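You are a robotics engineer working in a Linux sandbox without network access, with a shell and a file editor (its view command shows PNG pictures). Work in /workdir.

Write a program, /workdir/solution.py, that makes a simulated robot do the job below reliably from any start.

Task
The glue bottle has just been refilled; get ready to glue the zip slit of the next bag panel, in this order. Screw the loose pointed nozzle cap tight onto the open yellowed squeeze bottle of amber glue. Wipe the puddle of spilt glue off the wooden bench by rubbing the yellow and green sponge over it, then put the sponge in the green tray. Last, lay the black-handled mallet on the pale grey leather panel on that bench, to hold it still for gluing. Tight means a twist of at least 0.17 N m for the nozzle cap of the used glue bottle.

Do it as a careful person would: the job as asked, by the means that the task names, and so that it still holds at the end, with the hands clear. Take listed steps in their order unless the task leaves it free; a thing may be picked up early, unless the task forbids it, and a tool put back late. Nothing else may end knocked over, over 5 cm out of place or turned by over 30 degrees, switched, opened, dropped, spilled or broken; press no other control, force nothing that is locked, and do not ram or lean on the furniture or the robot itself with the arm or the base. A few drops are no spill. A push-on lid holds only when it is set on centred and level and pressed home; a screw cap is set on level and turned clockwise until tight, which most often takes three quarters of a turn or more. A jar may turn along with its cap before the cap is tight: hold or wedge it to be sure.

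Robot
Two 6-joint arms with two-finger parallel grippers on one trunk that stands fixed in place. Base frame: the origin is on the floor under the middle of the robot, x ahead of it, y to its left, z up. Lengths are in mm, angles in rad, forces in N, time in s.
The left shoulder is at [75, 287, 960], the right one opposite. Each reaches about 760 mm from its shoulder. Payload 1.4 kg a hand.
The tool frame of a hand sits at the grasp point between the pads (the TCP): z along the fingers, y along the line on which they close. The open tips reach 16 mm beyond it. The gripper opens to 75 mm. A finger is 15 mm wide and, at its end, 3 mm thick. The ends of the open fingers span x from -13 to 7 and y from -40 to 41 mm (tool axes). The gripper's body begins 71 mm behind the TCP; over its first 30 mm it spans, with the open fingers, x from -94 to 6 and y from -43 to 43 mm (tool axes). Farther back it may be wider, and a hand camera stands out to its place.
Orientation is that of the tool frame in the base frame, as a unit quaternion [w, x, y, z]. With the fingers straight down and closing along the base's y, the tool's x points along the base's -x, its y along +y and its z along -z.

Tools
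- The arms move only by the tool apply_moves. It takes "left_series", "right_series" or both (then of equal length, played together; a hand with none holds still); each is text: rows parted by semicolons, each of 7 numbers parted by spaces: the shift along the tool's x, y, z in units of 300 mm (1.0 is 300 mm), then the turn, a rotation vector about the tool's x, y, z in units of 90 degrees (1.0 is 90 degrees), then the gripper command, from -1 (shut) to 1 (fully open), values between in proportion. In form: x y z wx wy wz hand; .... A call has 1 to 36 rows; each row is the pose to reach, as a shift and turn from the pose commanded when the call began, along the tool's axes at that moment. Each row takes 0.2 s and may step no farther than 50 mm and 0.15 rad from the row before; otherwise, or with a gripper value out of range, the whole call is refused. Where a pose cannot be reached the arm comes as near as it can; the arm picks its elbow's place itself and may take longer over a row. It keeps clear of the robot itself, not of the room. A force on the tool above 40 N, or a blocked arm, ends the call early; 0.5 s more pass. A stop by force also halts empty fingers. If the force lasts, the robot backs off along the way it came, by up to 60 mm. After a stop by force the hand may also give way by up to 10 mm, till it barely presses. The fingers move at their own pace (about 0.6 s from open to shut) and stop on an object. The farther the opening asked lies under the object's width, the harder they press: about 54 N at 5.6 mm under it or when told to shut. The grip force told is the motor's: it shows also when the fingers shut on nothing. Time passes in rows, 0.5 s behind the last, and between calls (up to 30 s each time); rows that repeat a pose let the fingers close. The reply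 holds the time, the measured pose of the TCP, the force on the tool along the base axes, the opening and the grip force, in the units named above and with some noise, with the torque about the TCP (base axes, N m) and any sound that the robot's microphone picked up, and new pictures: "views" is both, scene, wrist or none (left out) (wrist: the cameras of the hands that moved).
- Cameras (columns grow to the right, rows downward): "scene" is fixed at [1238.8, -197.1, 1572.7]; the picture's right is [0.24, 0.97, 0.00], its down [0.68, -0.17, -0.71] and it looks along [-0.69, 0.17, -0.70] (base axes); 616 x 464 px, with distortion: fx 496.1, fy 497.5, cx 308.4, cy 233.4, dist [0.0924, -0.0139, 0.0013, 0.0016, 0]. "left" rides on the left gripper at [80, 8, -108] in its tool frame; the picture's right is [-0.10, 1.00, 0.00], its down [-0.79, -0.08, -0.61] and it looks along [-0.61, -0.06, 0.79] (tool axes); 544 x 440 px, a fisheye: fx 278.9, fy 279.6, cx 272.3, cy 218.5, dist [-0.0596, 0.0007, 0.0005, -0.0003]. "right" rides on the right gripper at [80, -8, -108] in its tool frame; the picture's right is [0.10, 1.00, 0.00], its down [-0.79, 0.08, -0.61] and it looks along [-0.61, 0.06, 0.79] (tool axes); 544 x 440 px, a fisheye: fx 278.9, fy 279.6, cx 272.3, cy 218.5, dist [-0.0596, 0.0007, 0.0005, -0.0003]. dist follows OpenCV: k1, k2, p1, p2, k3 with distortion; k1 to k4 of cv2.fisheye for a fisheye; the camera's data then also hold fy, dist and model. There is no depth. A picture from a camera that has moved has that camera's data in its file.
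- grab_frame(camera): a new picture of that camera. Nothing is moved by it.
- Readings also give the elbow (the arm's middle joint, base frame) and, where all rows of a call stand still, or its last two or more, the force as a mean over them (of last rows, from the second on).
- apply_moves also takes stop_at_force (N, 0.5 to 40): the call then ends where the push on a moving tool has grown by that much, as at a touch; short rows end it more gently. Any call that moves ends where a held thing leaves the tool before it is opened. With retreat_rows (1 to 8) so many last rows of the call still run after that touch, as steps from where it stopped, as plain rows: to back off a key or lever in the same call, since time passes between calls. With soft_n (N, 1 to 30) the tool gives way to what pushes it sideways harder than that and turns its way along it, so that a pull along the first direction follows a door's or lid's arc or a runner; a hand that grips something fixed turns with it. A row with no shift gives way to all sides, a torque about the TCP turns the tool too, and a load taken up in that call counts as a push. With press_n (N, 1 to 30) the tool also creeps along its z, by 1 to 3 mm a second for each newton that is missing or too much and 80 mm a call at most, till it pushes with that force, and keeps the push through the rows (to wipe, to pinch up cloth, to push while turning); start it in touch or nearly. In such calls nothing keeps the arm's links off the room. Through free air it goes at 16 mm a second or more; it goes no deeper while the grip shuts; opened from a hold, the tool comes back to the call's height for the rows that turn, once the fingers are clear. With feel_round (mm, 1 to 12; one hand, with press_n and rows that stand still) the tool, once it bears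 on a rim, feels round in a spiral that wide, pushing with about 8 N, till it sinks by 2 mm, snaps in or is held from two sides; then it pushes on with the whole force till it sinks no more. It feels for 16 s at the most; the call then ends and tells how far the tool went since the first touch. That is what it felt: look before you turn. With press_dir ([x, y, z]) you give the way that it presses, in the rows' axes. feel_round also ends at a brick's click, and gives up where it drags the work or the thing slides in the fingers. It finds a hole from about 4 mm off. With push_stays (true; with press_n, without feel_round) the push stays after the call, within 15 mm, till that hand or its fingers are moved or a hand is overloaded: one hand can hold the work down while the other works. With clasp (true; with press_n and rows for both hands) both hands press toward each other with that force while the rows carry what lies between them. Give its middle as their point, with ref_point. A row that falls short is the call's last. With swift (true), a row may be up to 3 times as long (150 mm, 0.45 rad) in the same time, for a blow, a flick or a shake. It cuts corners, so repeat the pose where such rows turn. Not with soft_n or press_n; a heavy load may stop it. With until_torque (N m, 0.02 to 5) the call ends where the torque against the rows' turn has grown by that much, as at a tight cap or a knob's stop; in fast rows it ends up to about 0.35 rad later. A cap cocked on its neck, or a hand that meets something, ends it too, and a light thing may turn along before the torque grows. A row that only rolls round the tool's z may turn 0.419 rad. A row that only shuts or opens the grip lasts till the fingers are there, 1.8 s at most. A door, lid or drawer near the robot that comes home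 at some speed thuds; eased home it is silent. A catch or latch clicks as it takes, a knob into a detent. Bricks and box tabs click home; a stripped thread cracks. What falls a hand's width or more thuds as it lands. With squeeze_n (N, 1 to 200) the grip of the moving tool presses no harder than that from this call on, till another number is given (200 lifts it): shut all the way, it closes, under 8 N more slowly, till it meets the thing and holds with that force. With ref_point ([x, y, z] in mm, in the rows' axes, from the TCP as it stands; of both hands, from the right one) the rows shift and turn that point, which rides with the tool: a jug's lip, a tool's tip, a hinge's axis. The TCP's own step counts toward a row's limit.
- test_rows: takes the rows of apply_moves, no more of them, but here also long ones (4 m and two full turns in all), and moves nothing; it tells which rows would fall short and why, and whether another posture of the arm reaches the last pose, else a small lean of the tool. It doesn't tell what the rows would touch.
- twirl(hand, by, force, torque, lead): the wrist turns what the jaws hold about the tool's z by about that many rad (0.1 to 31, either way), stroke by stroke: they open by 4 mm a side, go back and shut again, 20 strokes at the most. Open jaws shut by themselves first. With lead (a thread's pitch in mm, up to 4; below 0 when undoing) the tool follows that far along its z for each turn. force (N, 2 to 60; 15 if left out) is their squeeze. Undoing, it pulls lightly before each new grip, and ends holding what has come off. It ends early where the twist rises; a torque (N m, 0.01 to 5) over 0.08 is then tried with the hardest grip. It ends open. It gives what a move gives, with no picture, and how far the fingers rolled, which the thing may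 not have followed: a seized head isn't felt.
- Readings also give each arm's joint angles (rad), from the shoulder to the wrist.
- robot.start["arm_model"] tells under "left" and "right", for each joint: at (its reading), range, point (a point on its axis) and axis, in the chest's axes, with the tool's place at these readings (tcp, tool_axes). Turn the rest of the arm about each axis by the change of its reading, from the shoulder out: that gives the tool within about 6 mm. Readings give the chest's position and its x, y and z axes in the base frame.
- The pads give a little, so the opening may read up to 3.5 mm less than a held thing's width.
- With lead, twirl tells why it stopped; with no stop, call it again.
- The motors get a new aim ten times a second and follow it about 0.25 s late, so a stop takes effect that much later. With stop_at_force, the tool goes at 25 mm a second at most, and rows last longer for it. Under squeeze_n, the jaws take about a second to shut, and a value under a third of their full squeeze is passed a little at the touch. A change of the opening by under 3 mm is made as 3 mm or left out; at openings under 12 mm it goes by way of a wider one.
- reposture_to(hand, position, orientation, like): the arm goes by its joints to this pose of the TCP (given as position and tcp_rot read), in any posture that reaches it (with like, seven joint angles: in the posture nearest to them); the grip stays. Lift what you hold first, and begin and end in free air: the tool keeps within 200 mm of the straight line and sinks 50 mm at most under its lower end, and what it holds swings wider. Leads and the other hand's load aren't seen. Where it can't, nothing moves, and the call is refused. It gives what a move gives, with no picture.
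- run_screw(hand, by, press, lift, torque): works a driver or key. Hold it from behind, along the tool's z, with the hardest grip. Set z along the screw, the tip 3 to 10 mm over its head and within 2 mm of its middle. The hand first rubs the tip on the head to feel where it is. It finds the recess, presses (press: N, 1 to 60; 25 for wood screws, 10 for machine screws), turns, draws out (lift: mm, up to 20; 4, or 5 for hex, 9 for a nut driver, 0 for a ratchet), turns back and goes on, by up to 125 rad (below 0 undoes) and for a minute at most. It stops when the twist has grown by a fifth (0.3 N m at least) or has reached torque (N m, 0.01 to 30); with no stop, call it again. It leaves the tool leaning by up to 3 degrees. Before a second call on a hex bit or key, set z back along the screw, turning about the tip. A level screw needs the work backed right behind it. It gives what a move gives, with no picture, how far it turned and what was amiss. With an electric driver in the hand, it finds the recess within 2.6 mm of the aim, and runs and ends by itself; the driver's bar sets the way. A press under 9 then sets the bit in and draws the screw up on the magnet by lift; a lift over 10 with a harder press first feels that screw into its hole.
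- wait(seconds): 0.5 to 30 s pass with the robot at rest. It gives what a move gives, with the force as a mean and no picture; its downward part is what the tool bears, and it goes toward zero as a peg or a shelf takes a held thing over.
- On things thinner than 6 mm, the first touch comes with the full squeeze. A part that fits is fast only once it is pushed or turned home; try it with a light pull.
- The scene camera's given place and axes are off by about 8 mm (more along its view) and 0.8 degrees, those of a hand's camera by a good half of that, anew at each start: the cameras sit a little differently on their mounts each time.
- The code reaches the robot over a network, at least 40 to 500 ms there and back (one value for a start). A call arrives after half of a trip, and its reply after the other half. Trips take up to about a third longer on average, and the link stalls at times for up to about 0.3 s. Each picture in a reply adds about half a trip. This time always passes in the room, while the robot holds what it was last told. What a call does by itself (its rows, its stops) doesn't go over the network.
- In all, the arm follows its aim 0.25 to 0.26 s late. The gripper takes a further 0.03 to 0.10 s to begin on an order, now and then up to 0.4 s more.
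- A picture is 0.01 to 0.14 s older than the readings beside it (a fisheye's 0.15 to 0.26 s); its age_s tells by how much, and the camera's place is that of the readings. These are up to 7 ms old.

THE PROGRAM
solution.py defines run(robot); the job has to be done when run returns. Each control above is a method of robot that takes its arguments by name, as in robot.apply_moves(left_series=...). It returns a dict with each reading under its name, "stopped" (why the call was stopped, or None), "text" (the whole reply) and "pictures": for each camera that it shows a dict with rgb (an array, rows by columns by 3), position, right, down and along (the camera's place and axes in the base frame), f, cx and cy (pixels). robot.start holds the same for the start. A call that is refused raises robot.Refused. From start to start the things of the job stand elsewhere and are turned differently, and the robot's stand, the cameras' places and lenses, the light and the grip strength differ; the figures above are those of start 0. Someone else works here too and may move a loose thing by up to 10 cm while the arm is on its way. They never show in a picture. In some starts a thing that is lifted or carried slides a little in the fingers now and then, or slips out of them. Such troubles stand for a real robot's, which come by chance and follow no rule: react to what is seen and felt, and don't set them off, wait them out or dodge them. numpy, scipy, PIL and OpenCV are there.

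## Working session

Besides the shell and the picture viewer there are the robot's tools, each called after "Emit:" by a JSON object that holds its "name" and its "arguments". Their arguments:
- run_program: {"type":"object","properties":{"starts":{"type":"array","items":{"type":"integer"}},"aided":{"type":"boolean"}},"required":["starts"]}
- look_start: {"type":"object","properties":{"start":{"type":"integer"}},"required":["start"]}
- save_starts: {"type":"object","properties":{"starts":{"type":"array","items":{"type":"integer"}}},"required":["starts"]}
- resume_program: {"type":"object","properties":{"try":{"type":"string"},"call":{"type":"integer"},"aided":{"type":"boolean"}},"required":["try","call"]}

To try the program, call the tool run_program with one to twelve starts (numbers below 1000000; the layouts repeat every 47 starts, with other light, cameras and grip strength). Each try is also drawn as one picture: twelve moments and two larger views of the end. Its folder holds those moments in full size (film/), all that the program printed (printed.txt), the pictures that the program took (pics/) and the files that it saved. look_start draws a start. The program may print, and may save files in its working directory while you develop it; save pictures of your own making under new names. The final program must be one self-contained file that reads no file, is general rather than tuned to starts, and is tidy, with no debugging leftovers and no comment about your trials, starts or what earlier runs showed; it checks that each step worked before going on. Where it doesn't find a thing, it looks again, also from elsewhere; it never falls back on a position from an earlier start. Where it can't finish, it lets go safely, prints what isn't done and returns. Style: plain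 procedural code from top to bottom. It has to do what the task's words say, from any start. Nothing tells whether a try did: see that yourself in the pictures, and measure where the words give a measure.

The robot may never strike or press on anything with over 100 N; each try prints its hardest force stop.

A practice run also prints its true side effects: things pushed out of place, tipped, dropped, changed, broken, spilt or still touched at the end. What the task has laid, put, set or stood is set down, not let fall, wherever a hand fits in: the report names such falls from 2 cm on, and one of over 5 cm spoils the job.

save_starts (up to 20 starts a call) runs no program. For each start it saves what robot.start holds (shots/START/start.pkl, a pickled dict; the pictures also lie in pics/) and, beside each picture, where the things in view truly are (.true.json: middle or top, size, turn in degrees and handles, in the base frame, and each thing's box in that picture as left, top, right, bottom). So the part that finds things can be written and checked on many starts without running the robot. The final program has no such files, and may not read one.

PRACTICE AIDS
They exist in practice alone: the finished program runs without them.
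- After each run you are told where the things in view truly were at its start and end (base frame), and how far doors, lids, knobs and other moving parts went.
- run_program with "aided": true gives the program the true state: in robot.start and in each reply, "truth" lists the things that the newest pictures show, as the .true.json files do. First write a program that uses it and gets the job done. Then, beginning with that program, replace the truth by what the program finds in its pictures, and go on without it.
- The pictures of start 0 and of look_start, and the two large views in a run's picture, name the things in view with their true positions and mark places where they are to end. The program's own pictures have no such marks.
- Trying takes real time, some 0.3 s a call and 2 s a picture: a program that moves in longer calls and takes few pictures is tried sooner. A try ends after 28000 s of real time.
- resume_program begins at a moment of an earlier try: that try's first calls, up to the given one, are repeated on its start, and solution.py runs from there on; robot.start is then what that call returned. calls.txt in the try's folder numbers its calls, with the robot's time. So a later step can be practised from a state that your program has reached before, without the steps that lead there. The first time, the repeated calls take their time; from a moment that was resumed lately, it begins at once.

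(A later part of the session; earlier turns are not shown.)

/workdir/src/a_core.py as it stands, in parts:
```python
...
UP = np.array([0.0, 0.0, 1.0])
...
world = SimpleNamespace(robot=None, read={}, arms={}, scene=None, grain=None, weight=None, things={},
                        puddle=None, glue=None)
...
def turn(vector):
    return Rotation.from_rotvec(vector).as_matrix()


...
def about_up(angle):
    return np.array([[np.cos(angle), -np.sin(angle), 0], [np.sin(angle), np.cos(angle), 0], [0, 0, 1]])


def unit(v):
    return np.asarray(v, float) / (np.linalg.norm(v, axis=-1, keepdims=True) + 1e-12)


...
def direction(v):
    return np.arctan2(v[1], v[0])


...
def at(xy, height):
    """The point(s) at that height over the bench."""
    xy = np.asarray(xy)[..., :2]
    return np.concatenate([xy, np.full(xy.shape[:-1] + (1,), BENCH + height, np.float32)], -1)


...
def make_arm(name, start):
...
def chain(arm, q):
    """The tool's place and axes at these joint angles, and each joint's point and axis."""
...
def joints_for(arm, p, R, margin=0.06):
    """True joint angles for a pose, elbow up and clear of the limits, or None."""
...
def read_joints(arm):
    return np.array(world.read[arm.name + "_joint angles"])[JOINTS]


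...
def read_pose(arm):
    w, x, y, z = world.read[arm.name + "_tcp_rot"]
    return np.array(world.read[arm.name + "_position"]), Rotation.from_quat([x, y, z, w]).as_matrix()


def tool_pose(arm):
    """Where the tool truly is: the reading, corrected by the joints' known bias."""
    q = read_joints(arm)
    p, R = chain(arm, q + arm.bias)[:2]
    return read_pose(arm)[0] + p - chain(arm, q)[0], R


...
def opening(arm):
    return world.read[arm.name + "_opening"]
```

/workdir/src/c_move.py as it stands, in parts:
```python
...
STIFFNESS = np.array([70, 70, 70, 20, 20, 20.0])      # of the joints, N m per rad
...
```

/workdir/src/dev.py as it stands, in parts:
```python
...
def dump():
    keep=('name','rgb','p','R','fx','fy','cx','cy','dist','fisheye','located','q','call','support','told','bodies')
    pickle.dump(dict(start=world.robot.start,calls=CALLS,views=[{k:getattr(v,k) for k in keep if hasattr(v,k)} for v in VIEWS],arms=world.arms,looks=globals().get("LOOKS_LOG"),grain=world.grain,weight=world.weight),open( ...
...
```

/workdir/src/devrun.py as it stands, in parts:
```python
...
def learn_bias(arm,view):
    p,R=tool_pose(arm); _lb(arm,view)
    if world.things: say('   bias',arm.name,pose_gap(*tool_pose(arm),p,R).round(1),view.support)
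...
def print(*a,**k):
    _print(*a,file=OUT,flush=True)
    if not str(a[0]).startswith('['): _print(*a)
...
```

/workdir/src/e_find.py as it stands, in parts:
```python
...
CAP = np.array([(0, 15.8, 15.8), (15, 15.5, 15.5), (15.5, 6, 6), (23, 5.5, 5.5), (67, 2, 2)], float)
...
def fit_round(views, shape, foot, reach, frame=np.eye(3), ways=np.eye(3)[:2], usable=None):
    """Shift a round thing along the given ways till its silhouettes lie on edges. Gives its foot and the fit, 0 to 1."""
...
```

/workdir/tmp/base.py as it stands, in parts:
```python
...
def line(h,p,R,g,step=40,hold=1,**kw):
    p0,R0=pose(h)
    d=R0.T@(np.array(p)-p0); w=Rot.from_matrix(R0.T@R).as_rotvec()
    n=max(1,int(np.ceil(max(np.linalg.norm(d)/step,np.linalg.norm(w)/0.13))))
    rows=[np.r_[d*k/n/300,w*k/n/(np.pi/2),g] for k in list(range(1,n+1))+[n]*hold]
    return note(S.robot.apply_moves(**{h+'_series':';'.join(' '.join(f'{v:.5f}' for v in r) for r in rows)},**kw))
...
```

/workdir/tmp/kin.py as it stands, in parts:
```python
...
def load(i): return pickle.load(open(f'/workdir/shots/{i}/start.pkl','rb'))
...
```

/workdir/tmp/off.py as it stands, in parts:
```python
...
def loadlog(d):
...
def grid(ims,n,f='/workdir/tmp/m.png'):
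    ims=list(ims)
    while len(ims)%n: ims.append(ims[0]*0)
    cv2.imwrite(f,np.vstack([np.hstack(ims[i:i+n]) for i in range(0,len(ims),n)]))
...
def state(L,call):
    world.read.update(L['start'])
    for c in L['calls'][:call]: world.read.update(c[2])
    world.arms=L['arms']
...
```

View /workdir/tmp/m.png

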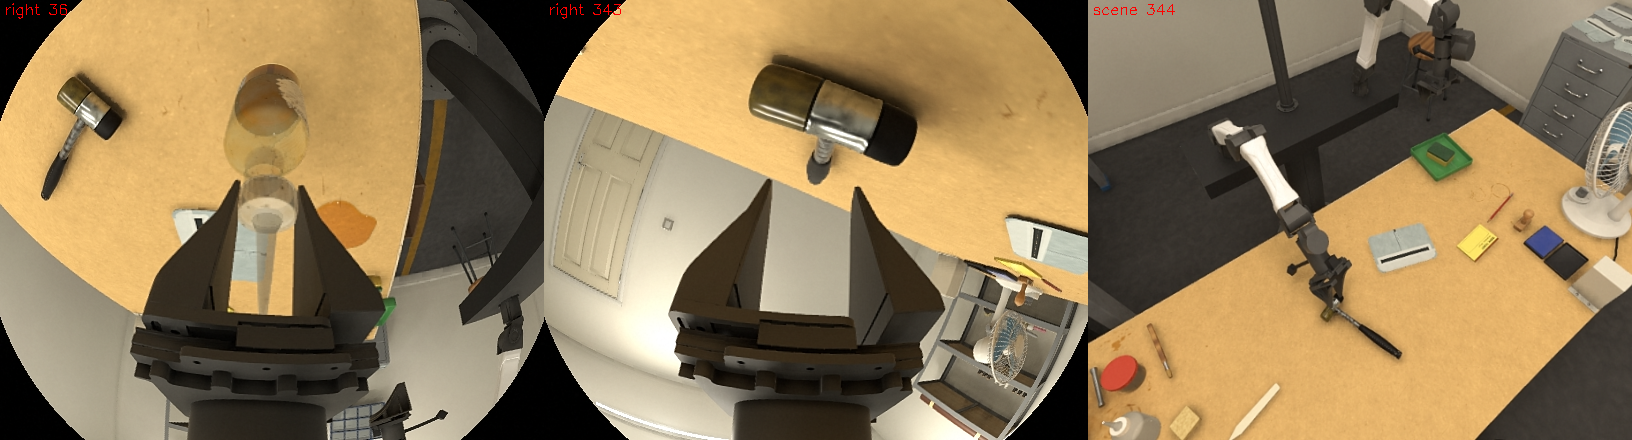

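```bash
cd /workdir && cat > tmp/aims.py <<'E'
exec(open('/workdir/tmp/off.py').read())
def aims(L,name):
    """per apply_moves call: index, aimed joints (all rows), read joints after, opening"""
    a=copy.copy(L['arms'][name]); a.bias=np.zeros(6); out=[]
    if not hasattr(a,'wrist'):
        world.read.update(L['start']); b=make_arm(name,L['start']); a=b
    state(L,0); aim=read_pose(a); q0=read_joints(a)
    for i,(n,k,o) in enumerate(L['calls']):
        if n=='apply_moves' and name+'_series' in k:
            rows=np.array([[float(x) for x in r.split()] for r in k[name+'_series'].split(';')])
            P=[(aim[0]+aim[1]@r[:3]*300,aim[1]@turn(r[3:6]*np.pi/2)) for r in rows]
            aim=P[-1]; world.read.update(o)
            if o['stopped']: aim=read_pose(a)
            Q=[joints_for(a,*p,-0.5) for p in P]
            out.append(SimpleNamespace(i=i+1,Q=Q,q=read_joints(a),q0=q0,op=opening(a),F=o[name+'_wrist_force'],p=read_pose(a)[0],aim=aim)); q0=read_joints(a)
    return a,out
E
cat > tmp/t46.py <<'E'
exec(open('/workdir/tmp/aims.py').read())
L=loadlog(sys.argv[1]); a,O=aims(L,sys.argv[2]); prev=None
np.set_printoptions(precision=0,suppress=True,linewidth=200,formatter={'float':lambda x:'%5.0f'%x})
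for o in O:
    if int(sys.argv[3])<=o.i<=int(sys.argv[4]) and prev is not None and o.Q[-1] is not None and prev.Q[-1] is not None:
        print('%3d %2d'%(o.i,len(o.Q)),'da',1000*(o.Q[-1]-prev.Q[-1]),'dq',1000*(o.q-o.q0),'lag',1000*(o.Q[-1]-o.q))
    prev=o
E
python tmp/t46.py 026_start57 right 16 46; python tmp/t46.py 026_start57 right 338 351
```

```text
 17  3 da [    8    37    39   -57    11     9] dq [    3    39    35   -54    11     8] lag [    6    13     2    -1     6     7]
 18  2 da [    4    18    22   -42    -0     1] dq [    7    15    28   -44     0     5] lag [    4    16    -3     1     5     3]
 21  2 da [   -8    24    17   -39    -1   -11] dq [   -3    21    23   -43     0     0] lag [   -1    19    -9     5     5    -8]
 22  2 da [    4    21    -2   -31    -1    -5] dq [    2    26     0   -32     1   -10] lag [    1    14   -11     5     3    -2]
 23  2 da [   -1    14    27   -31    -7    11] dq [   -2    11    30   -34    -3     9] lag [    2    17   -14     8    -1    -1]
 24  2 da [    1    15   -13   -18     4    -6] dq [    0    17   -11    -7     2    -7] lag [    3    15   -16    -3     1     0]
 25  2 da [    1     6    24   -12    -1     6] dq [    3     4    11   -16     0     1] lag [    1    17    -3     1     0     5]
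 26  2 da [   -5     2   -12     8    -1     2] dq [   -1     2     0     0     1     4] lag [   -3    17   -15     9    -1     4]
 27  4 da [    0     0     0     0     0     0] dq [   -2     0    -2     3    -1     2] lag [   -1    17   -13     6    -0     2]
 29  7 da [    1  -145   -97   221     0    -2] dq [    0  -116   -98   219     0     0] lag [    0   -12   -12     8     0    -0]
 30 36 da [  161   343  -871   649  -277 -1308] dq [  164   292  -839   637  -271 -1299] lag [   -3    40   -44    20    -6    -9]
 31  2 da [    0     0     0     0     0     0] dq [    0     0     0     0     0     0] lag [   -3    40   -44    20    -6    -9]
 34  2 da [   -9    39   -28     6   -19   -13] dq [   -5    38   -16    -2   -17   -10] lag [   -7    41   -56    28    -7   -11]
 35  2 da [   -4   -54    77   -45    -2    -3] dq [   -4   -26    63   -39    -4    -9] lag [   -7    13   -42    22    -5    -5]
 37  2 da [   -6    13   -20     4     8    14] dq [   -7     4   -37    14     2     7] lag [   -5    22   -25    12     2     2]
 38  3 da [    9     5    72   -45    -0    -1] dq [    4     5    72   -48     2     2] lag [   -1    22   -25    15    -1    -1]
 39  3 da [   -4   -33   -15     5    -4    -5] dq [   -2    -4   -30    17     0     0] lag [   -3    -7   -10     2    -4    -6]
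 40  2 da [   -1    -0    47   -32    -2    -3] dq [    0    -8    40   -28    -4    -6] lag [   -3     1    -3    -2    -3    -3]
 41  2 da [   -1    14    20   -18     6     9] dq [   -2    -4    19   -23     2     6] lag [   -2    18    -2     3     2     0]
 42  2 da [    5     8    19   -17    -0    -6] dq [    4     2     0    -1    -2    -2] lag [   -1    24    17   -13     3    -4]
 43  2 da [   -4     5    21   -18     2    -1] dq [   -2   -12    25   -20     2     2] lag [   -3    41    13   -11     3    -7]
 44  4 da [    3   -15  -132   112    -3     7] dq [    2    22  -128   103     0     0] lag [   -2     4     9    -3     0     0]
 45  3 da [    2    44  -169   122    -0    -0] dq [   -2    46  -148   110     0     0] lag [    2     2   -12     9     0    -0]
 46 36 da [ -159  -445  1000  -729   276  1303] dq [ -152  -428   983  -717   274  1303] lag [   -5   -15     5    -3     2     0]
338 20 da [  427   610  -179 -1135     6  -111] dq [  426   585  -155 -1129     7  -101] lag [    1    19   -17    -1    -1    -7]
341  3 da [    0   115  -136    23    -9   -17] dq [    0   119  -138    11    -2   -15] lag [    1    15   -15    11    -8    -9]
342  3 da [    3    69   -87    24    -4    -1] dq [    2    63   -75    14    -7    -7] lag [    2    21   -27    21    -5    -3]
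345  2 da [   -0    76  -107    36    -0    10] dq [    2    83  -122    49    -1     5] lag [   -1    15   -12     8    -4     2]
346  2 da [   -3    62   -82    16     8    -0] dq [   -2    54   -73    13     5     2] lag [   -1    22   -21    11    -1    -0]
347  2 da [    4    25    -3   -36    -4    -5] dq [    2    28   -20   -15    -4    -2] lag [    1    19    -4    -9    -1    -3]
348  3 da [   -4     8    29   -19     4    -0] dq [   -2     6    23   -49    -1     0] lag [   -1    21     2    21     4    -4]
349  2 da [    4    10   -11    22     2    -0] dq [    2     0     0     0     0     0] lag [    1    31    -9    43     6    -4]
350  4 da [    0     0     0     0     0     0] dq [    0     0     2    -4     1     0] lag [    1    31   -11    47     5    -4]
351  7 da [   -5  -235   221   -60    -8     1] dq [   -2  -191   209   -15    -1     0] lag [   -2   -13     1     2    -2    -3]
```

```bash
cd /workdir && cat > tmp/t47.py <<'E'
exec(open('/workdir/tmp/aims.py').read())
import os
D=[]
for d in ('024_start3','025_start0','025_start10','025_start2','025_start27','025_start4','025_start5','026_start49','026_start52','026_start57'):
    L=loadlog(d)
    for name in ('left','right'):
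        a,O=aims(L,name)
        sh=[]
        for o in O:
            o.shift=o.p-chain(a,o.q)[0]; sh.append(o.shift)
            p,R,pts,ax=chain(a,o.q); o.J=np.cross(ax,p-pts).T
        print(d,name,len(O),np.abs(sh).max(0))
        D.append((d,name,[vars(o) for o in O]))
pickle.dump(D,open('/workdir/tmp/aims.pkl','wb'))
E
python tmp/t47.py; grep -c "" runs/026_start57/calls.txt; sed -n 29,32p runs/026_start57/calls.txt | cut -c1-200; python - <<'E'
import pickle
L=pickle.load(open('/workdir/runs/026_start57/log.pkl','rb'))
for i in (29,30,33,34,36,37): print(L['calls'][i][2]['text'][:700].replace('\n',' | ')); print()
E
```

```text
024_start3 left 68 [1.04 0.72 1.07]
024_start3 right 178 [0.81 0.78 0.8 ]
487
29 58.3 s apply_moves
30 66.3 s apply_moves
31 67.3 s apply_moves
32 67.5 s grab_frame
time_s: 66.3 | left_position: [380.7, 382.4, 994.1] | left_tcp_rot: [0.087, -0.002, 0.996, 0.002] | left_wrist_force: [2.4, 0.7, 0.6] | left_torque: [0.04, -0.02, 0.02] | left_opening: 75.0 | left_gripper_force: 0.1 | left_joint angles: [-0.239, 0.232, 0.0, 1.492, 1.244, 1.534, -0.232] | left_elbow: [138.9, 318.9, 1216.8] | right_position: [541.4, -232.4, 925.1] | right_tcp_rot: [0.096, -0.553, 0.826, 0.047] | right_wrist_force: [-8.3, -0.6, -2.4] | right_torque: [0.02, 0.0, -0.01] | right_opening: 30.1 | right_gripper_force: 54.9 | right_joint angles: [0.159, 0.906, 0.0, 0.716, 1.381, 1.405, -1.009] | right_elbow: [285.2, -264.0, 1123.1] | right joints allow a turn about the tool's z of: [0.524, -1.047] | chest position: [-0.

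time_s: 67.3 | left_position: [380.7, 382.4, 994.1] | left_tcp_rot: [0.087, -0.002, 0.996, 0.002] | left_wrist_force: [2.7, -0.6, 0.6] | left_mean force: [1.87, 0.16, 0.35] | left_torque: [0.03, -0.04, 0.03] | left_opening: 75.0 | left_gripper_force: 0.0 | left_joint angles: [-0.239, 0.232, 0.0, 1.492, 1.244, 1.534, -0.232] | left_elbow: [138.9, 318.9, 1216.8] | right_position: [541.4, -232.3, 925.1] | right_tcp_rot: [0.097, -0.553, 0.826, 0.046] | right_wrist_force: [-7.4, -0.6, -0.7] | right_mean force: [-7.54, -1.5, -1.88] | right_torque: [-0.02, 0.01, 0.03] | right_opening: 30.1 | right_gripper_force: 54.8 | right_joint angles: [0.159, 0.906, 0.0, 0.716, 1.381, 1.405, -1.009] | right_elbow: [285.2, -264.0, 1123.1] | right jo

time_s: 70.8 | left_position: [380.6, 382.4, 994.2] | left_tcp_rot: [0.087, -0.002, 0.996, 0.002] | left_wrist_force: [1.9, 0.1, 0.2] | left_torque: [0.04, 0.0, 0.04] | left_opening: 75.0 | left_gripper_force: 0.1 | left_joint angles: [-0.239, 0.232, 0.0, 1.494, 1.244, 1.534, -0.232] | left_elbow: [138.9, 318.9, 1216.8] | right_position: [543.8, -231.6, 911.6] | right_tcp_rot: [0.092, -0.555, 0.825, 0.058] | right_wrist_force: [-3.4, 0.1, 0.3] | right_torque: [-0.02, 0.02, -0.04] | right_opening: 30.1 | right_gripper_force: 55.0 | right_joint angles: [0.154, 0.944, 0.0, 0.7, 1.379, 1.388, -1.019] | right_elbow: [291.0, -264.0, 1115.0] | right joints allow a turn about the tool's z of: [0.349, -0.873] | chest position: [-0.1, -

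time_s: 72.0 | left_position: [380.6, 382.4, 994.2] | left_tcp_rot: [0.087, -0.002, 0.996, 0.002] | left_wrist_force: [0.9, -0.1, 0.1] | left_torque: [0.06, -0.04, 0.08] | left_opening: 75.0 | left_gripper_force: 0.1 | left_joint angles: [-0.239, 0.232, 0.0, 1.494, 1.244, 1.534, -0.232] | left_elbow: [138.0, 319.0, 1217.3] | right_position: [542.2, -233.3, 907.4] | right_tcp_rot: [0.093, -0.557, 0.823, 0.059] | right_wrist_force: [10.3, 1.0, -0.6] | right_torque: [-0.03, 0.02, -0.05] | right_opening: 30.1 | right_gripper_force: 55.0 | right_joint angles: [0.15, 0.918, 0.0, 0.763, 1.34, 1.384, -1.028] | right_elbow: [287.0, -266.2, 1120.0] | right joints allow a turn about the tool's z of: [0.524, -0.873] | chest position: [-0.

time_s: 74.5 | left_position: [380.6, 382.4, 994.2] | left_tcp_rot: [0.088, -0.002, 0.996, 0.002] | left_wrist_force: [2.0, -0.4, 0.0] | left_torque: [-0.02, -0.04, 0.04] | left_opening: 75.0 | left_gripper_force: 0.0 | left_joint angles: [-0.239, 0.232, 0.0, 1.494, 1.244, 1.534, -0.232] | left_elbow: [138.0, 319.0, 1217.3] | right_position: [546.6, -236.5, 915.2] | right_tcp_rot: [0.102, -0.551, 0.826, 0.054] | right_wrist_force: [-6.6, -0.9, -2.0] | right_torque: [-0.01, -0.03, -0.01] | right_opening: 30.1 | right_gripper_force: 55.3 | right_joint angles: [0.143, 0.922, 0.0, 0.726, 1.354, 1.386, -1.021] | right_elbow: [287.8, -267.2, 1120.1] | right joints allow a turn about the tool's z of: [0.524, -1.047] | chest position:

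time_s: 75.8 | left_position: [380.6, 382.4, 994.2] | left_tcp_rot: [0.088, -0.002, 0.996, 0.002] | left_wrist_force: [1.7, 0.8, 0.7] | left_torque: [0.03, -0.03, 0.0] | left_opening: 75.0 | left_gripper_force: 0.0 | left_joint angles: [-0.239, 0.232, 0.0, 1.494, 1.244, 1.534, -0.232] | left_elbow: [138.0, 319.0, 1217.3] | right_position: [542.3, -235.1, 895.1] | right_tcp_rot: [0.089, -0.552, 0.827, 0.059] | right_wrist_force: [-11.6, -1.7, -2.9] | right_torque: [0.03, -0.03, 0.01] | right_opening: 30.1 | right_gripper_force: 55.2 | right_joint angles: [0.147, 0.927, 0.0, 0.798, 1.306, 1.388, -1.019] | right_elbow: [289.1, -265.8, 1119.0] | right joints allow a turn about the tool's z of: [3.142, -1.047] | chest position: [-0
Traceback (most recent call last):
  File "/workdir/tmp/t47.py", line 5, in <module>
    L=loadlog(d)
  File "<string>", line 5, in loadlog
FileNotFoundError: [Errno 2] No such file or directory: '/workdir/runs/025_start0/log.pkl'
```

```bash
cd /workdir && ls runs/*/log.pkl | tail -30 | xargs du -sm | tr '\n' ' '; sed -i "s/for d in ('024_start3'.*/for d in [f.split('\/')[-2] for f in sorted(glob.glob('\/workdir\/runs\/02[3-9]*\/log.pkl'))]:/" tmp/t47.py; python tmp/t47.py
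```

```text
7	runs/014_start2/log.pkl 19	runs/015_start3/log.pkl 8	runs/016_start100/log.pkl 8	runs/016_start101/log.pkl 8	runs/016_start102/log.pkl 8	runs/016_start103/log.pkl 8	runs/016_start104/log.pkl 8	runs/016_start105/log.pkl 8	runs/016_start94/log.pkl 8	runs/016_start95/log.pkl 8	runs/016_start96/log.pkl 8	runs/016_start97/log.pkl 8	runs/016_start98/log.pkl 8	runs/016_start99/log.pkl 11	runs/017_start0/log.pkl 18	runs/018_start0/log.pkl 15	runs/019_start3/log.pkl 8	runs/020_start39/log.pkl 11	runs/020_start5/log.pkl 18	runs/021_start3/log.pkl 46	runs/022_start3/log.pkl 54	runs/023_start3/log.pkl 41	runs/024_start3/log.pkl 47	runs/025_start10/log.pkl 50	runs/025_start2/log.pkl 53	runs/025_start27/log.pkl 45	runs/025_start4/log.pkl 61	runs/026_start49/log.pkl 61	runs/026_start52/log.pkl 91	runs/026_start57/log.pkl 023_start3 left 55 [0.52 0.84 0.9 ]
023_start3 right 63 [0.68 0.79 0.78]
024_start3 left 68 [1.04 0.72 1.07]
024_start3 right 178 [0.81 0.78 0.8 ]
025_start10 left 34 [0.51 0.72 0.92]
025_start10 right 88 [0.61 0.81 0.9 ]
025_start2 left 30 [0.56 0.85 0.59]
025_start2 right 125 [0.6  0.64 0.75]
025_start27 left 84 [0.95 0.83 1.17]
025_start27 right 229 [0.87 0.92 0.96]
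025_start4 left 83 [0.77 0.88 1.05]
025_start4 right 174 [0.9  0.97 0.97]
026_start49 left 97 [0.91 0.64 1.17]
026_start49 right 147 [0.67 0.88 1.06]
026_start52 left 30 [0.53 0.61 0.82]
026_start52 right 160 [0.92 0.74 0.76]
026_start57 left 109 [0.87 0.92 1.15]
026_start57 right 265 [0.73 1.06 1.39]
```

```bash
cd /workdir && cat > tmp/t48.py <<'E'
exec(open('/workdir/tmp/aims.py').read())
import matplotlib; matplotlib.use('Agg'); import matplotlib.pyplot as plt
fig,ax=plt.subplots(3,4,figsize=(17,11))
for d,c in (('026_start57','r'),('026_start52','g'),('025_start27','b'),('026_start49','k')):
    L=loadlog(d); a,O=aims(L,'right'); X=[]
    for pv,o in zip(O,O[1:]):
        if o.Q[-1] is None or pv.Q[-1] is None: continue
        p,R,pts,axs=chain(a,o.q); T=np.array(L['calls'][o.i-1][2]['right_torque'])
        tau=np.cross(axs,p-pts)@o.F/1000+axs@T
        X.append(np.r_[o.Q[-1]-o.q,tau,o.q,o.q-o.q0,o.aim[0]-o.p,o.op])
    X=np.array(X)
    for j in (0,1,2,3):
        ax[0,j].plot(-X[:,6+j],1000*X[:,j],c+'.'); ax[0,j].set_title('lag%d vs tau'%j); ax[0,j].set_ylim(-60,60)
        ax[1,j].plot(X[:,14],1000*(X[:,j]+X[:,6+j]/STIFFNESS[j]),c+'.'); ax[1,j].set_title('resid%d vs elbow'%j); ax[1,j].set_ylim(-60,60)
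        ax[2,j].plot(1000*X[:,18+j].clip(-.1,.1),1000*X[:,j],c+'.'); ax[2,j].set_title('lag%d vs dq'%j); ax[2,j].set_ylim(-60,60)
plt.tight_layout(); plt.savefig('/workdir/tmp/m.png',dpi=80)
E
python tmp/t48.py
```

```text
Traceback (most recent call last):
  File "/workdir/tmp/t48.py", line 2, in <module>
    import matplotlib; matplotlib.use('Agg'); import matplotlib.pyplot as plt
    ^^^^^^^^^^^^^^^^^
ModuleNotFoundError: No module named 'matplotlib'
```

View /workdir/tmp/m.png

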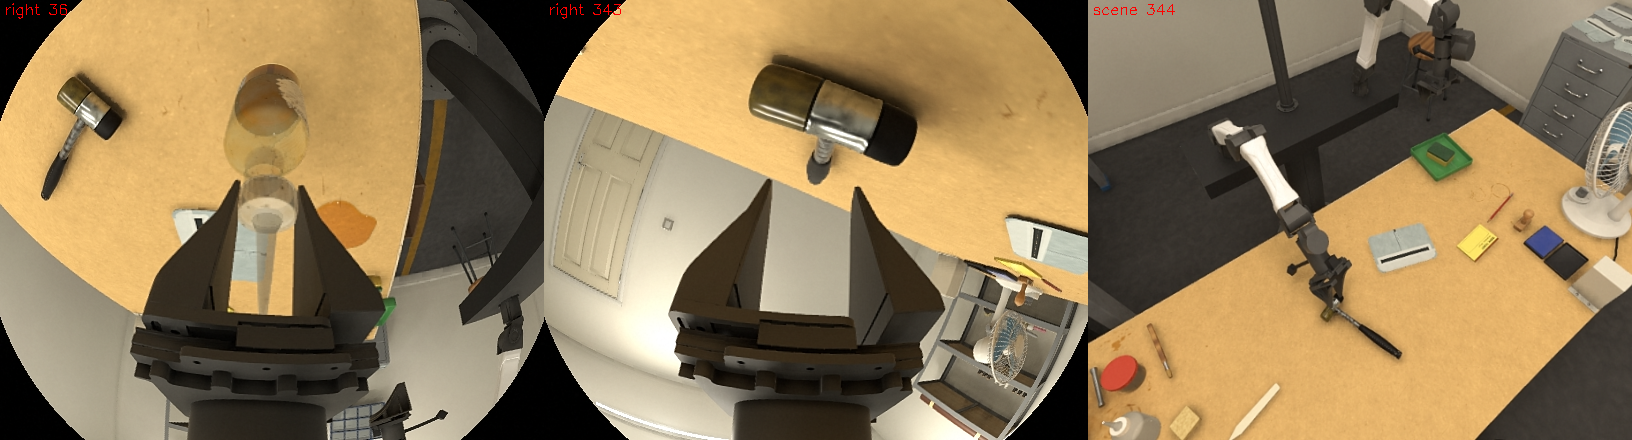

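```bash
cd /workdir && cat > tmp/plot.py <<'E'
class Plot:
    def __init__(s,title,xr,yr,w=340,h=260):
        s.im=np.full((h,w,3),255,np.uint8); s.xr,s.yr,s.w,s.h=xr,yr,w,h
        cv2.line(s.im,s.px(xr[0],0),s.px(xr[1],0),(180,)*3); cv2.line(s.im,s.px(0,yr[0]),s.px(0,yr[1]),(180,)*3)
        cv2.putText(s.im,'%s x%s y%s'%(title,xr,yr),(2,12),0,0.38,(0,0,0),1); cv2.rectangle(s.im,(0,0),(w-1,h-1),(0,0,0))
    def px(s,x,y): return (int(np.clip((x-s.xr[0])/(s.xr[1]-s.xr[0]),0,1)*(s.w-1)),int(np.clip((s.yr[1]-y)/(s.yr[1]-s.yr[0]),0,1)*(s.h-1)))
    def dots(s,X,Y,c):
        for x,y in zip(X,Y): cv2.circle(s.im,s.px(x,y),2,c,-1)
COL=[(0,0,255),(0,160,0),(255,0,0),(0,0,0),(200,0,200),(0,180,220)]
E
cat > tmp/t48.py <<'E'
exec(open('/workdir/tmp/aims.py').read()); exec(open('/workdir/tmp/plot.py').read())
P=[[Plot('lag%d vs tau'%j,(-4,4) if j<3 else (-1,1),(-60,60)) for j in range(4)],[Plot('resid%d vs elbow'%j,(0.3,2),(-60,60)) for j in range(4)],[Plot('lag%d vs dq'%j,(-100,100),(-60,60)) for j in range(4)]]
for d,c in zip(('026_start57','026_start52','025_start27','026_start49'),COL):
    L=loadlog(d); a,O=aims(L,'right'); X=[]
    for pv,o in zip(O,O[1:]):
        if o.Q[-1] is None or pv.Q[-1] is None: continue
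        p,R,pts,axs=chain(a,o.q); T=np.array(L['calls'][o.i-1][2]['right_torque'])
        tau=np.cross(axs,p-pts)@o.F/1000+axs@T
        X.append(np.r_[o.Q[-1]-o.q,tau,o.q,o.q-o.q0,o.aim[0]-o.p,o.op])
    X=np.array(X)
    for j in (0,1,2,3):
        P[0][j].dots(-X[:,6+j],1000*X[:,j],c); P[1][j].dots(X[:,14],1000*(X[:,j]+X[:,6+j]/STIFFNESS[j]),c); P[2][j].dots(1000*X[:,18+j],1000*X[:,j],c)
grid([p.im for r in P for p in r],4)
E
python tmp/t48.py
```

```text
(no output)
```

View /workdir/tmp/m.png

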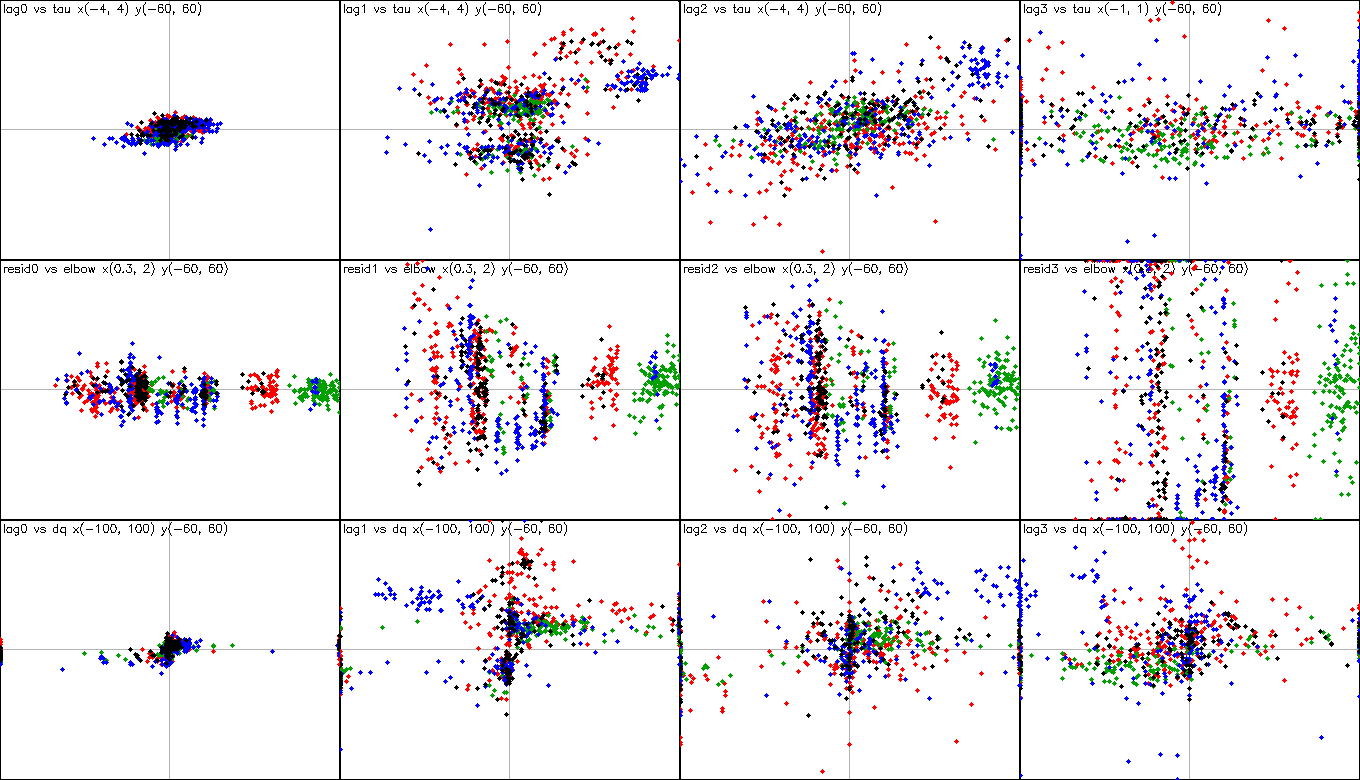

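```bash
cd /workdir && cat > tmp/t49.py <<'E'
exec(open('/workdir/tmp/aims.py').read()); exec(open('/workdir/tmp/plot.py').read())
D=pickle.load(open('/workdir/tmp/aims.pkl','rb'))
P=[Plot('radial res vs elbow',(0.3,2.2),(-8,8)),Plot('vert res vs elbow',(0.3,2.2),(-12,12)),Plot('pitch res(mrad) vs elbow',(0.3,2.2),(-30,30)),Plot('tang res vs elbow',(0.3,2.2),(-8,8)),
   Plot('radial res vs radial move',(-40,40),(-8,8)),Plot('lag1 vs lag2',(-60,60),(-60,60)),Plot('lag3 vs lag2',(-60,60),(-60,60)),Plot('lag2 vs dq2',(-300,300),(-60,60)),
   Plot('lag4 vs dq4',(-40,40),(-20,20)),Plot('lag5 vs dq5',(-40,40),(-20,20)),Plot('lag0 vs dq0',(-40,40),(-20,20)),Plot('lag3 vs dq3',(-300,300),(-60,60))]
Dg=np.array([2,11,6,4,2,3])/1000
for d,name,O in D:
    if name!='right': continue
    for pv,o in zip(O,O[1:]):
        if o['Q'][-1] is None or pv['Q'][-1] is None: continue
        dq=o['q']-o['q0']; lag=o['Q'][-1]-o['q']
        if o['op']<40 and o['p'][2]<905: continue
        if o['p'][2]<790: continue
        last=o['Q'][-1]-([pv['Q'][-1]]+[q for q in o['Q'] if q is not None and np.abs(q-o['Q'][-1]).max()>1e-4])[-1]
        c=COL[0] if len(o['Q'])<5 else COL[2]
        for k,j in ((8,4),(9,5),(10,0),(11,3),(7,2)): P[k].dots([1000*dq[j]],[1000*lag[j]],c)
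        if np.abs(dq[1:4]).min()<0.008 or (np.sign(last[1:4])!=np.sign(dq[1:4])).any(): continue
        r=lag-Dg*np.sign(dq); e=about_up(-o['q'][0])@o['J']@r; m=about_up(-o['q'][0])@o['J']@last
        P[0].dots([o['q'][2]],[e[0]],c); P[1].dots([o['q'][2]],[e[2]],c); P[2].dots([o['q'][2]],[1000*r[1:4].sum()],c); P[3].dots([o['q'][2]],[e[1]],c)
        P[4].dots([m[0]],[e[0]],c); P[5].dots([1000*r[2]],[1000*r[1]],c); P[6].dots([1000*r[2]],[1000*r[3]],c)
grid([p.im for p in P],4)
E
python tmp/t49.py
```

```text
(no output)
```

View /workdir/tmp/m.png

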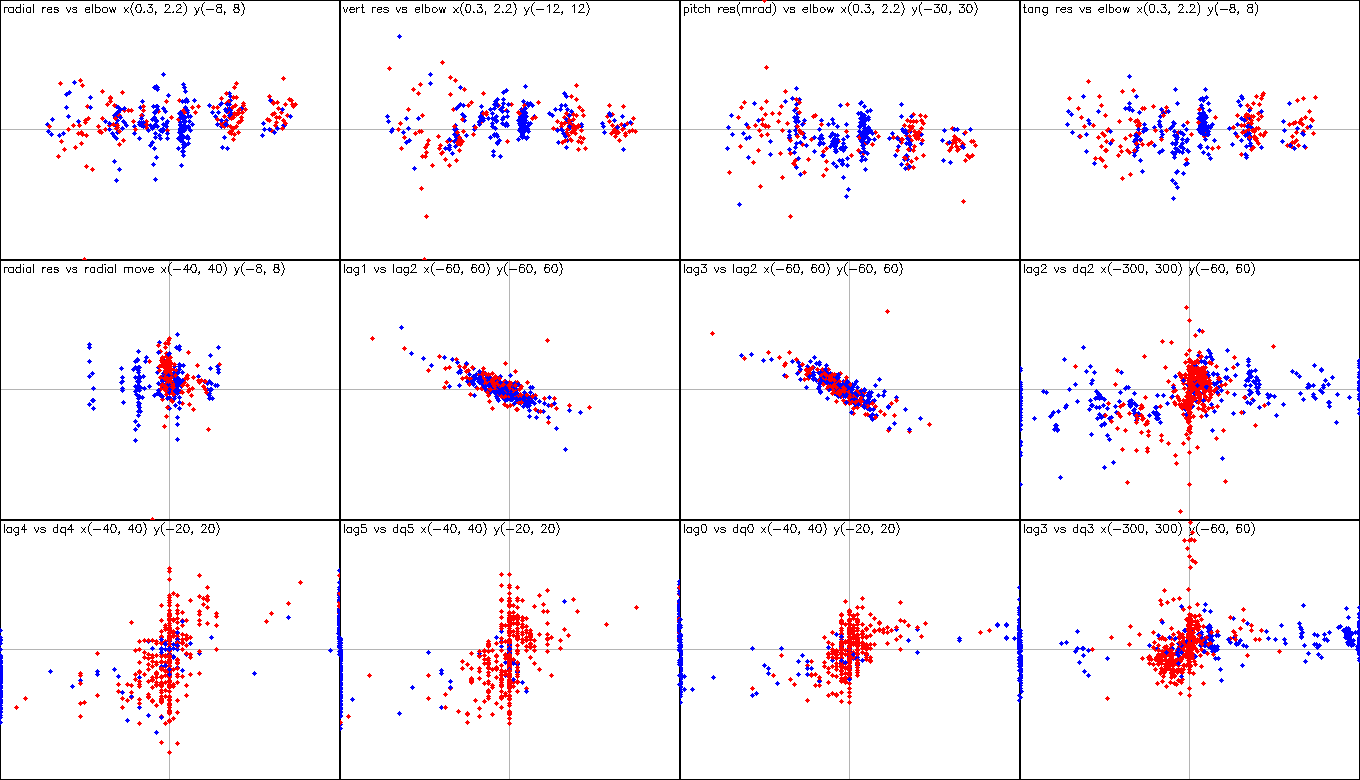

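```bash
cd /workdir && cat > tmp/t50.py <<'E'
exec(open('/workdir/tmp/off.py').read())
D=pickle.load(open('/workdir/tmp/aims.pkl','rb'))
def ev(Dg,rho,mode=0,show=False,arms=('right',)):
    E=[]
    for d,name,O in D:
        if name not in arms: continue
        b=np.zeros(6)
        for pv,o in zip(O,O[1:]):
            if o['Q'][-1] is None or pv['Q'][-1] is None: continue
            lag0=pv['Q'][-1]-o['q0']; off=lag0-b; dq=o['q']-o['q0']; a=pv['Q'][-1]
            bb=b.copy(); off1=rho*off; q=o['q0'].copy()
            for Q in o['Q']:
                if Q is None: continue
                q=np.clip(q,Q-off1-Dg,Q-off1+Dg)
            bb=o['Q'][-1]-off1-q
            free=not(o['op']<40 and o['p'][2]<905) and o['p'][2]>790 and not(pv['op']<40 and pv['p'][2]<905) and pv['p'][2]>790
            if free and len(o['Q'])<5 and np.abs(o['Q'][-1]-pv['Q'][-1]).max()>0.003: E.append(np.r_[about_up(-o['q'][0])@o['J']@(o['q']-q),o['q'][2]])
            if mode==0: b=np.where(np.abs(dq)>0.0025,np.sign(dq)*Dg,bb) if len(o['Q'])<5 else bb
            elif mode==1: b=bb
            else: b=np.clip(b+(o['Q'][-1]-pv['Q'][-1])-dq,-Dg,Dg)
    E=np.array(E); r=lambda E:np.sqrt((E[:,:3]**2).mean(0))
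    if show: print(rho,mode,len(E),r(E),r(E[E[:,3]<0.9]),r(E[E[:,3]>0.9]),(E[:,3]<0.9).sum())
    return (r(E)**2*[1,1,0.3]).sum()
for Dg in ([2,9,6,4,2,3],[2,11,6,4,4,4]):
  for mode in (0,1,2):
    for rho in (0,0.5,0.8,1): ev(np.array(Dg)/1000,rho,mode,True)
x=minimize(lambda x:ev(np.abs(x[:6])/1000,x[6]/10,1),[2,11,6,4,4,4,6],method='Powell',options=dict(xtol=0.1,ftol=0.01)).x; print(x); ev(np.abs(x[:6])/1000,x[6]/10,1,True);ev(np.abs(x[:6])/1000,x[6]/10,1,True,('left',))
E
python tmp/t50.py
```

```text
0 0 292 [2.64 0.89 5.63] [ 5.51  1.25 12.02] [1.03 0.77 1.78] 59
0.5 0 292 [1.96 0.78 3.95] [3.95 1.07 8.18] [0.93 0.68 1.63] 59
0.8 0 292 [1.65 0.8  3.19] [3.09 1.07 6.05] [0.99 0.72 1.87] 59
1 0 292 [1.52 0.85 2.92] [2.59 1.11 4.85] [1.1  0.78 2.17] 59
0 1 292 [2.64 0.89 5.63] [ 5.51  1.25 12.02] [1.03 0.77 1.78] 59
0.5 1 292 [1.97 0.78 3.95] [3.96 1.07 8.18] [0.93 0.68 1.63] 59
0.8 1 292 [1.65 0.8  3.21] [3.11 1.07 6.11] [0.99 0.72 1.86] 59
1 1 292 [1.53 0.85 2.95] [2.61 1.11 4.95] [1.1  0.77 2.16] 59
0 2 292 [2.64 0.89 5.63] [ 5.51  1.25 12.02] [1.03 0.77 1.78] 59
0.5 2 292 [2.11 0.71 4.04] [4.03 0.88 8.13] [1.2  0.66 1.93] 59
0.8 2 292 [1.92 0.74 3.46] [3.26 0.86 6.15] [1.39 0.7  2.33] 59
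1 2 292 [1.88 0.81 3.33] [2.84 0.94 5.16] [1.54 0.77 2.67] 59
0 0 292 [2.6  0.88 5.23] [ 5.36  1.15 11.27] [1.11 0.8  1.46] 59
0.5 0 292 [1.93 0.76 3.71] [3.86 1.   7.78] [0.93 0.68 1.38] 59
0.8 0 292 [1.62 0.78 3.01] [3.05 1.03 5.84] [0.97 0.7  1.65] 59
1 0 292 [1.51 0.83 2.78] [2.58 1.1  4.77] [1.08 0.74 1.98] 59
0 1 292 [2.6  0.88 5.23] [ 5.36  1.15 11.27] [1.11 0.8  1.46] 59
0.5 1 292 [1.93 0.76 3.71] [3.88 1.   7.78] [0.94 0.68 1.37] 59
0.8 1 292 [1.63 0.77 3.04] [3.07 1.04 5.93] [0.97 0.69 1.64] 59
1 1 292 [1.52 0.83 2.83] [2.61 1.11 4.94] [1.08 0.74 1.97] 59
0 2 292 [2.6  0.88 5.23] [ 5.36  1.15 11.27] [1.11 0.8  1.46] 59
0.5 2 292 [2.1  0.69 3.85] [3.95 0.82 7.77] [1.25 0.66 1.81] 59
0.8 2 292 [1.92 0.71 3.36] [3.23 0.83 6.04] [1.41 0.68 2.22] 59
1 2 292 [1.88 0.78 3.25] [2.84 0.91 5.2 ] [1.55 0.74 2.53] 59
[ 1.22 10.11  3.02  1.57  2.83  6.76 11.77]
1.1770984523833 1 292 [1.4  0.8  2.63] [2.21 0.99 4.13] [1.1  0.75 2.09] 59
1.1770984523833 1 94 [1.34 1.38 2.99] [1.43 0.97 2.57] [1.3  1.5  3.13] 26
```

```bash
cd /workdir && cat > tmp/t51.py <<'E'
exec(open('/workdir/tmp/off.py').read())
D=pickle.load(open('/workdir/tmp/aims.pkl','rb'))
f=lambda x,n=4:''.join('%*.0f'%(n,v) for v in x)
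for d,name,O in D:
    if name!='right': continue
    for pv,o in zip(O,O[1:]):
        if o['Q'][-1] is None or pv['Q'][-1] is None: continue
        free=not(o['op']<40 and o['p'][2]<905) and o['p'][2]>790
        lag=o['Q'][-1]-o['q']; e=about_up(-o['q'][0])@o['J']@(lag-np.array([2,11,6,4,4,4])/1000*np.sign(o['q']-o['q0']))
        if free and o['q'][2]<0.9 and (abs(e[0])>2.5 or abs(lag[2])>0.03): print(d,o['i'],len(o['Q']),o['q'],'da',f(1000*(o['Q'][-1]-pv['Q'][-1])[1:4],5),'lag',f(1000*lag),'e',f(e),o['op'],o['p'][2])
E
python tmp/t51.py
```

```text
024_start3 321 2 [-0.11  1.14  0.87  0.68  1.17 -0.63] da    40  -33    5 lag    3  22 -34  14   5   5 e    4   0   2 43.4 793.2
025_start27 106 22 [ 0.03  0.91  0.76  1.23  1.05 -1.15] da   595 -634   -2 lag    0  26 -31  20 -11  -9 e   -1   0  -1 46.5 922.8
026_start57 30 36 [ 0.16  0.91  0.72  1.38  1.41 -1.01] da   343 -871  649 lag   -3  40 -44  20  -6  -9 e    3  -2  -4 30.1 925.1
026_start57 31 2 [ 0.16  0.91  0.72  1.38  1.41 -1.01] da     0    0    0 lag   -3  40 -44  20  -6  -9 e    3  -1  -7 30.1 925.1
026_start57 34 2 [ 0.15  0.94  0.7   1.38  1.39 -1.02] da    39  -28    6 lag   -7  41 -56  28  -7 -11 e    1  -2  -1 30.1 911.6
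026_start57 35 2 [ 0.15  0.92  0.76  1.34  1.38 -1.03] da   -54   77  -45 lag   -7  13 -42  22  -5  -5 e    3  -2   1 30.1 907.4
026_start57 105 3 [ 0.15  0.92  0.75  1.35  1.38 -1.02] da    -0 -115   98 lag   -2  14 -28  10   0   0 e    3  -2   4 30.1 911.7
026_start57 106 3 [ 0.15  0.93  0.64  1.45  1.38 -1.02] da    32 -125  105 lag   -1  30 -43  18  -0  -1 e    3  -0   1 30.1 932.5
026_start57 170 5 [0.18 0.92 0.67 1.4  1.8  0.97] da    48 -242  204 lag   -1  28 -41  20   0   0 e    2  -1   1 46.1 930.3
026_start57 191 28 [ 0.16  0.87  0.8   1.24  1.48 -0.48] da   522 -531  -17 lag   -1   2   9  -3   1  -6 e   -3  -2   0 46.1 921.9
026_start57 348 3 [ 0.06  1.29  0.78  0.13  1.54 -0.38] da     8   29  -19 lag   -1  21   2  21   4  -4 e   -5  -1 -10 43.4 793.1
026_start57 349 2 [ 0.06  1.29  0.78  0.13  1.54 -0.38] da    10  -11   22 lag    1  31  -9  43   6  -4 e  -11  -2 -24 43.4 792.6
026_start57 350 4 [ 0.06  1.29  0.78  0.13  1.54 -0.38] da     0    0    0 lag    1  31 -11  47   5  -4 e  -10   0 -22 59.2 792.7
026_start57 380 2 [ 0.05  1.28  0.79  0.14  1.54 -0.37] da    16    0  -13 lag   -4  35   1   6   1  -2 e   -4  -3 -15 44.2 794.4
026_start57 381 2 [ 0.05  1.29  0.79  0.13  1.54 -0.38] da    19  -10    1 lag   -2  47 -11  24   3  -7 e   -7  -2 -21 44.2 793.1
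026_start57 382 2 [ 0.06  1.29  0.78  0.12  1.54 -0.38] da    12   -5   18 lag   -1  52  -8  51   7 -11 e  -16  -4 -35 44.2 791.6
026_start57 383 4 [ 0.06  1.3   0.78  0.12  1.55 -0.38] da     0    0    0 lag   -3  45   1  51  -0  -6 e  -16  -3 -34 60.2 791.5
026_start57 412 3 [ 0.06  1.28  0.78  0.17  1.54 -0.38] da    17   24  -31 lag   -1  20  11 -10   1  -7 e   -5  -2 -12 44.2 796.1
026_start57 413 2 [ 0.05  1.28  0.8   0.12  1.54 -0.38] da    13    7  -19 lag   -1  32  -2  23   4  -8 e   -6  -1 -15 44.2 794.3
026_start57 414 2 [ 0.05  1.29  0.79  0.13  1.54 -0.38] da    19  -16   24 lag    1  42  -7  41   8  -9 e  -11  -2 -26 44.0 793.0
026_start57 415 2 [ 0.05  1.29  0.77  0.13  1.54 -0.38] da    10   -1   19 lag   -1  45   5  54  13 -11 e  -17  -2 -36 44.0 792.3
026_start57 416 4 [ 0.05  1.3   0.77  0.14  1.54 -0.38] da     0    0    0 lag   -1  40  12  51   8 -11 e  -17  -2 -35 60.0 792.3
026_start57 446 2 [ 0.06  1.28  0.79  0.15  1.54 -0.38] da    18    2  -13 lag    0  25   5   3  -4  -4 e   -3   1 -10 44.0 794.2
026_start57 447 2 [ 0.06  1.29  0.79  0.12  1.54 -0.38] da    17   -1   -8 lag   -0  35  -0  23   1  -4 e   -7  -1 -18 44.0 792.1
026_start57 448 2 [ 0.06  1.3   0.77  0.13  1.54 -0.38] da    10  -10   27 lag   -0  34   7  40   8  -5 e  -13  -0 -27 44.0 791.0
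026_start57 449 4 [ 0.06  1.3   0.77  0.13  1.54 -0.38] da     0    0    0 lag   -0  33   9  38   6  -5 e  -13  -1 -27 60.0 790.9
026_start57 478 3 [ 0.06  1.27  0.79  0.15  1.54 -0.38] da    19   23  -35 lag   -3  23   1   7  -2  -5 e   -3   0  -8 44.0 796.1
026_start57 479 2 [ 0.06  1.3   0.76  0.15  1.54 -0.38] da    16  -10  -13 lag   -4  17  22  -6  -3  -5 e   -6  -3 -14 44.0 793.4
026_start57 480 2 [ 0.05  1.3   0.78  0.11  1.54 -0.38] da     1   28  -11 lag   -0  18  27  27   1  -7 e  -13  -0 -26 44.0 791.4
026_start57 481 2 [ 0.06  1.3   0.78  0.11  1.54 -0.38] da     1    5   33 lag    0  19  32  59   4  -6 e  -20  -1 -35 44.0 791.2
026_start57 482 4 [ 0.06  1.3   0.78  0.12  1.54 -0.38] da     0    0    0 lag    1  19  38  51   1  -4 e  -22   3 -39 59.8 791.5
```

```bash
cd /workdir && cat > tmp/t52.py <<'E'
exec(open('/workdir/tmp/off.py').read())
import re
def tr(L,call,n):
    for c in L['calls'][:call][::-1]:
        for t in c[2].get('truth',[]):
            if t['name'].startswith(n) and 'centre' in t: return t
for d in [f.split('/')[-2] for f in sorted(glob.glob('/workdir/runs/02[2-9]*/log.pkl'))]:
    L=loadlog(d); txt=open(f'/workdir/runs/{d}/out.txt').read(); arm=L['arms']['right']; world.read.update(L['start']); b=make_arm('right',L['start'])
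    for k in ('wrist','links','senses','middle_axes'): setattr(arm,k,getattr(b,k))
    calls=[int(c) for c in re.findall(r'\[(\d+)\] cap_in_hand',txt)]
    for c0,c1 in zip(calls,calls[1:]):
        if c1-c0>15: continue
        before=[v for v in L['V'] if v.name=='right' and v.located and 0<v.call<c0][-1]
        state(L,before.call); learn_bias(arm,before); state(L,c0); p,R=tool_pose(arm)
        cap=[x[5] for x in L['looks'] if x[1]=='cap' and x[0]<c0 and x[5]][-1]['xy']; bot=[x[5] for x in L['looks'] if x[1]=='bottle' and x[0]<=c1 and x[5]][-1]['xy']
        f=(at(cap,0)-p)@R; up=UP@R; up[1]=0; up=unit(up); f[1]=0
        def fit(view,f,up):
            p,R=view.p - view.R @ arm.lens_R.T @ arm.lens_p, view.R @ arm.lens_R.T
            fr=R@np.c_[np.cross([0,1,0],up),[0,1,0],up]; ft,s=fit_round([view],CAP,p+R@f,6,fr,fr.T[:2]); return (ft-p)@R,s
        f0,s0=fit(L['by'][c0],f,up); v=L['by'][c1]; f1,s1=fit(v,f,up)
        p1,R1=v.p - v.R @ arm.lens_R.T @ arm.lens_p, v.R @ arm.lens_R.T
        T=np.array(tr(L,c1,'nozz')['centre'])-np.r_[tr(L,c1,'used')['centre'][:2],0]
        old=np.array([float(x) for x in re.search(r'\[%d\] cap_in_hand  -> \[+([^\]]*)\]'%c0,txt).group(1).split()])
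        err=lambda f:((p1+R1@(f+33.5*up)-np.r_[bot,0]-T)@about_up(direction(-R1[:,0]))).round(1)
        print(d,c0,'geo',f.round(1),'fit0',(f0-f)[:2].round(1),'%.2f'%s0,'fit1',(f1-f)[:2].round(1),'%.2f'%s1,'| err geo',err(f),'fit0',err(f0),'fit1',err(f1),'old',err(old),'tilt %.1f'%np.degrees(np.arccos((R1@up)[2])),tr(L,c1,'nozz')['tilt'])
E
python tmp/t52.py
```

```text
Traceback (most recent call last):
  File "/workdir/tmp/t52.py", line 8, in <module>
    L=loadlog(d); txt=open(f'/workdir/runs/{d}/out.txt').read(); arm=L['arms']['right']; world.read.update(L['start']); b=make_arm('right',L['start'])
                      ~~~~^^^^^^^^^^^^^^^^^^^^^^^^^^^^^^
FileNotFoundError: [Errno 2] No such file or directory: '/workdir/runs/022_start3/out.txt'
```

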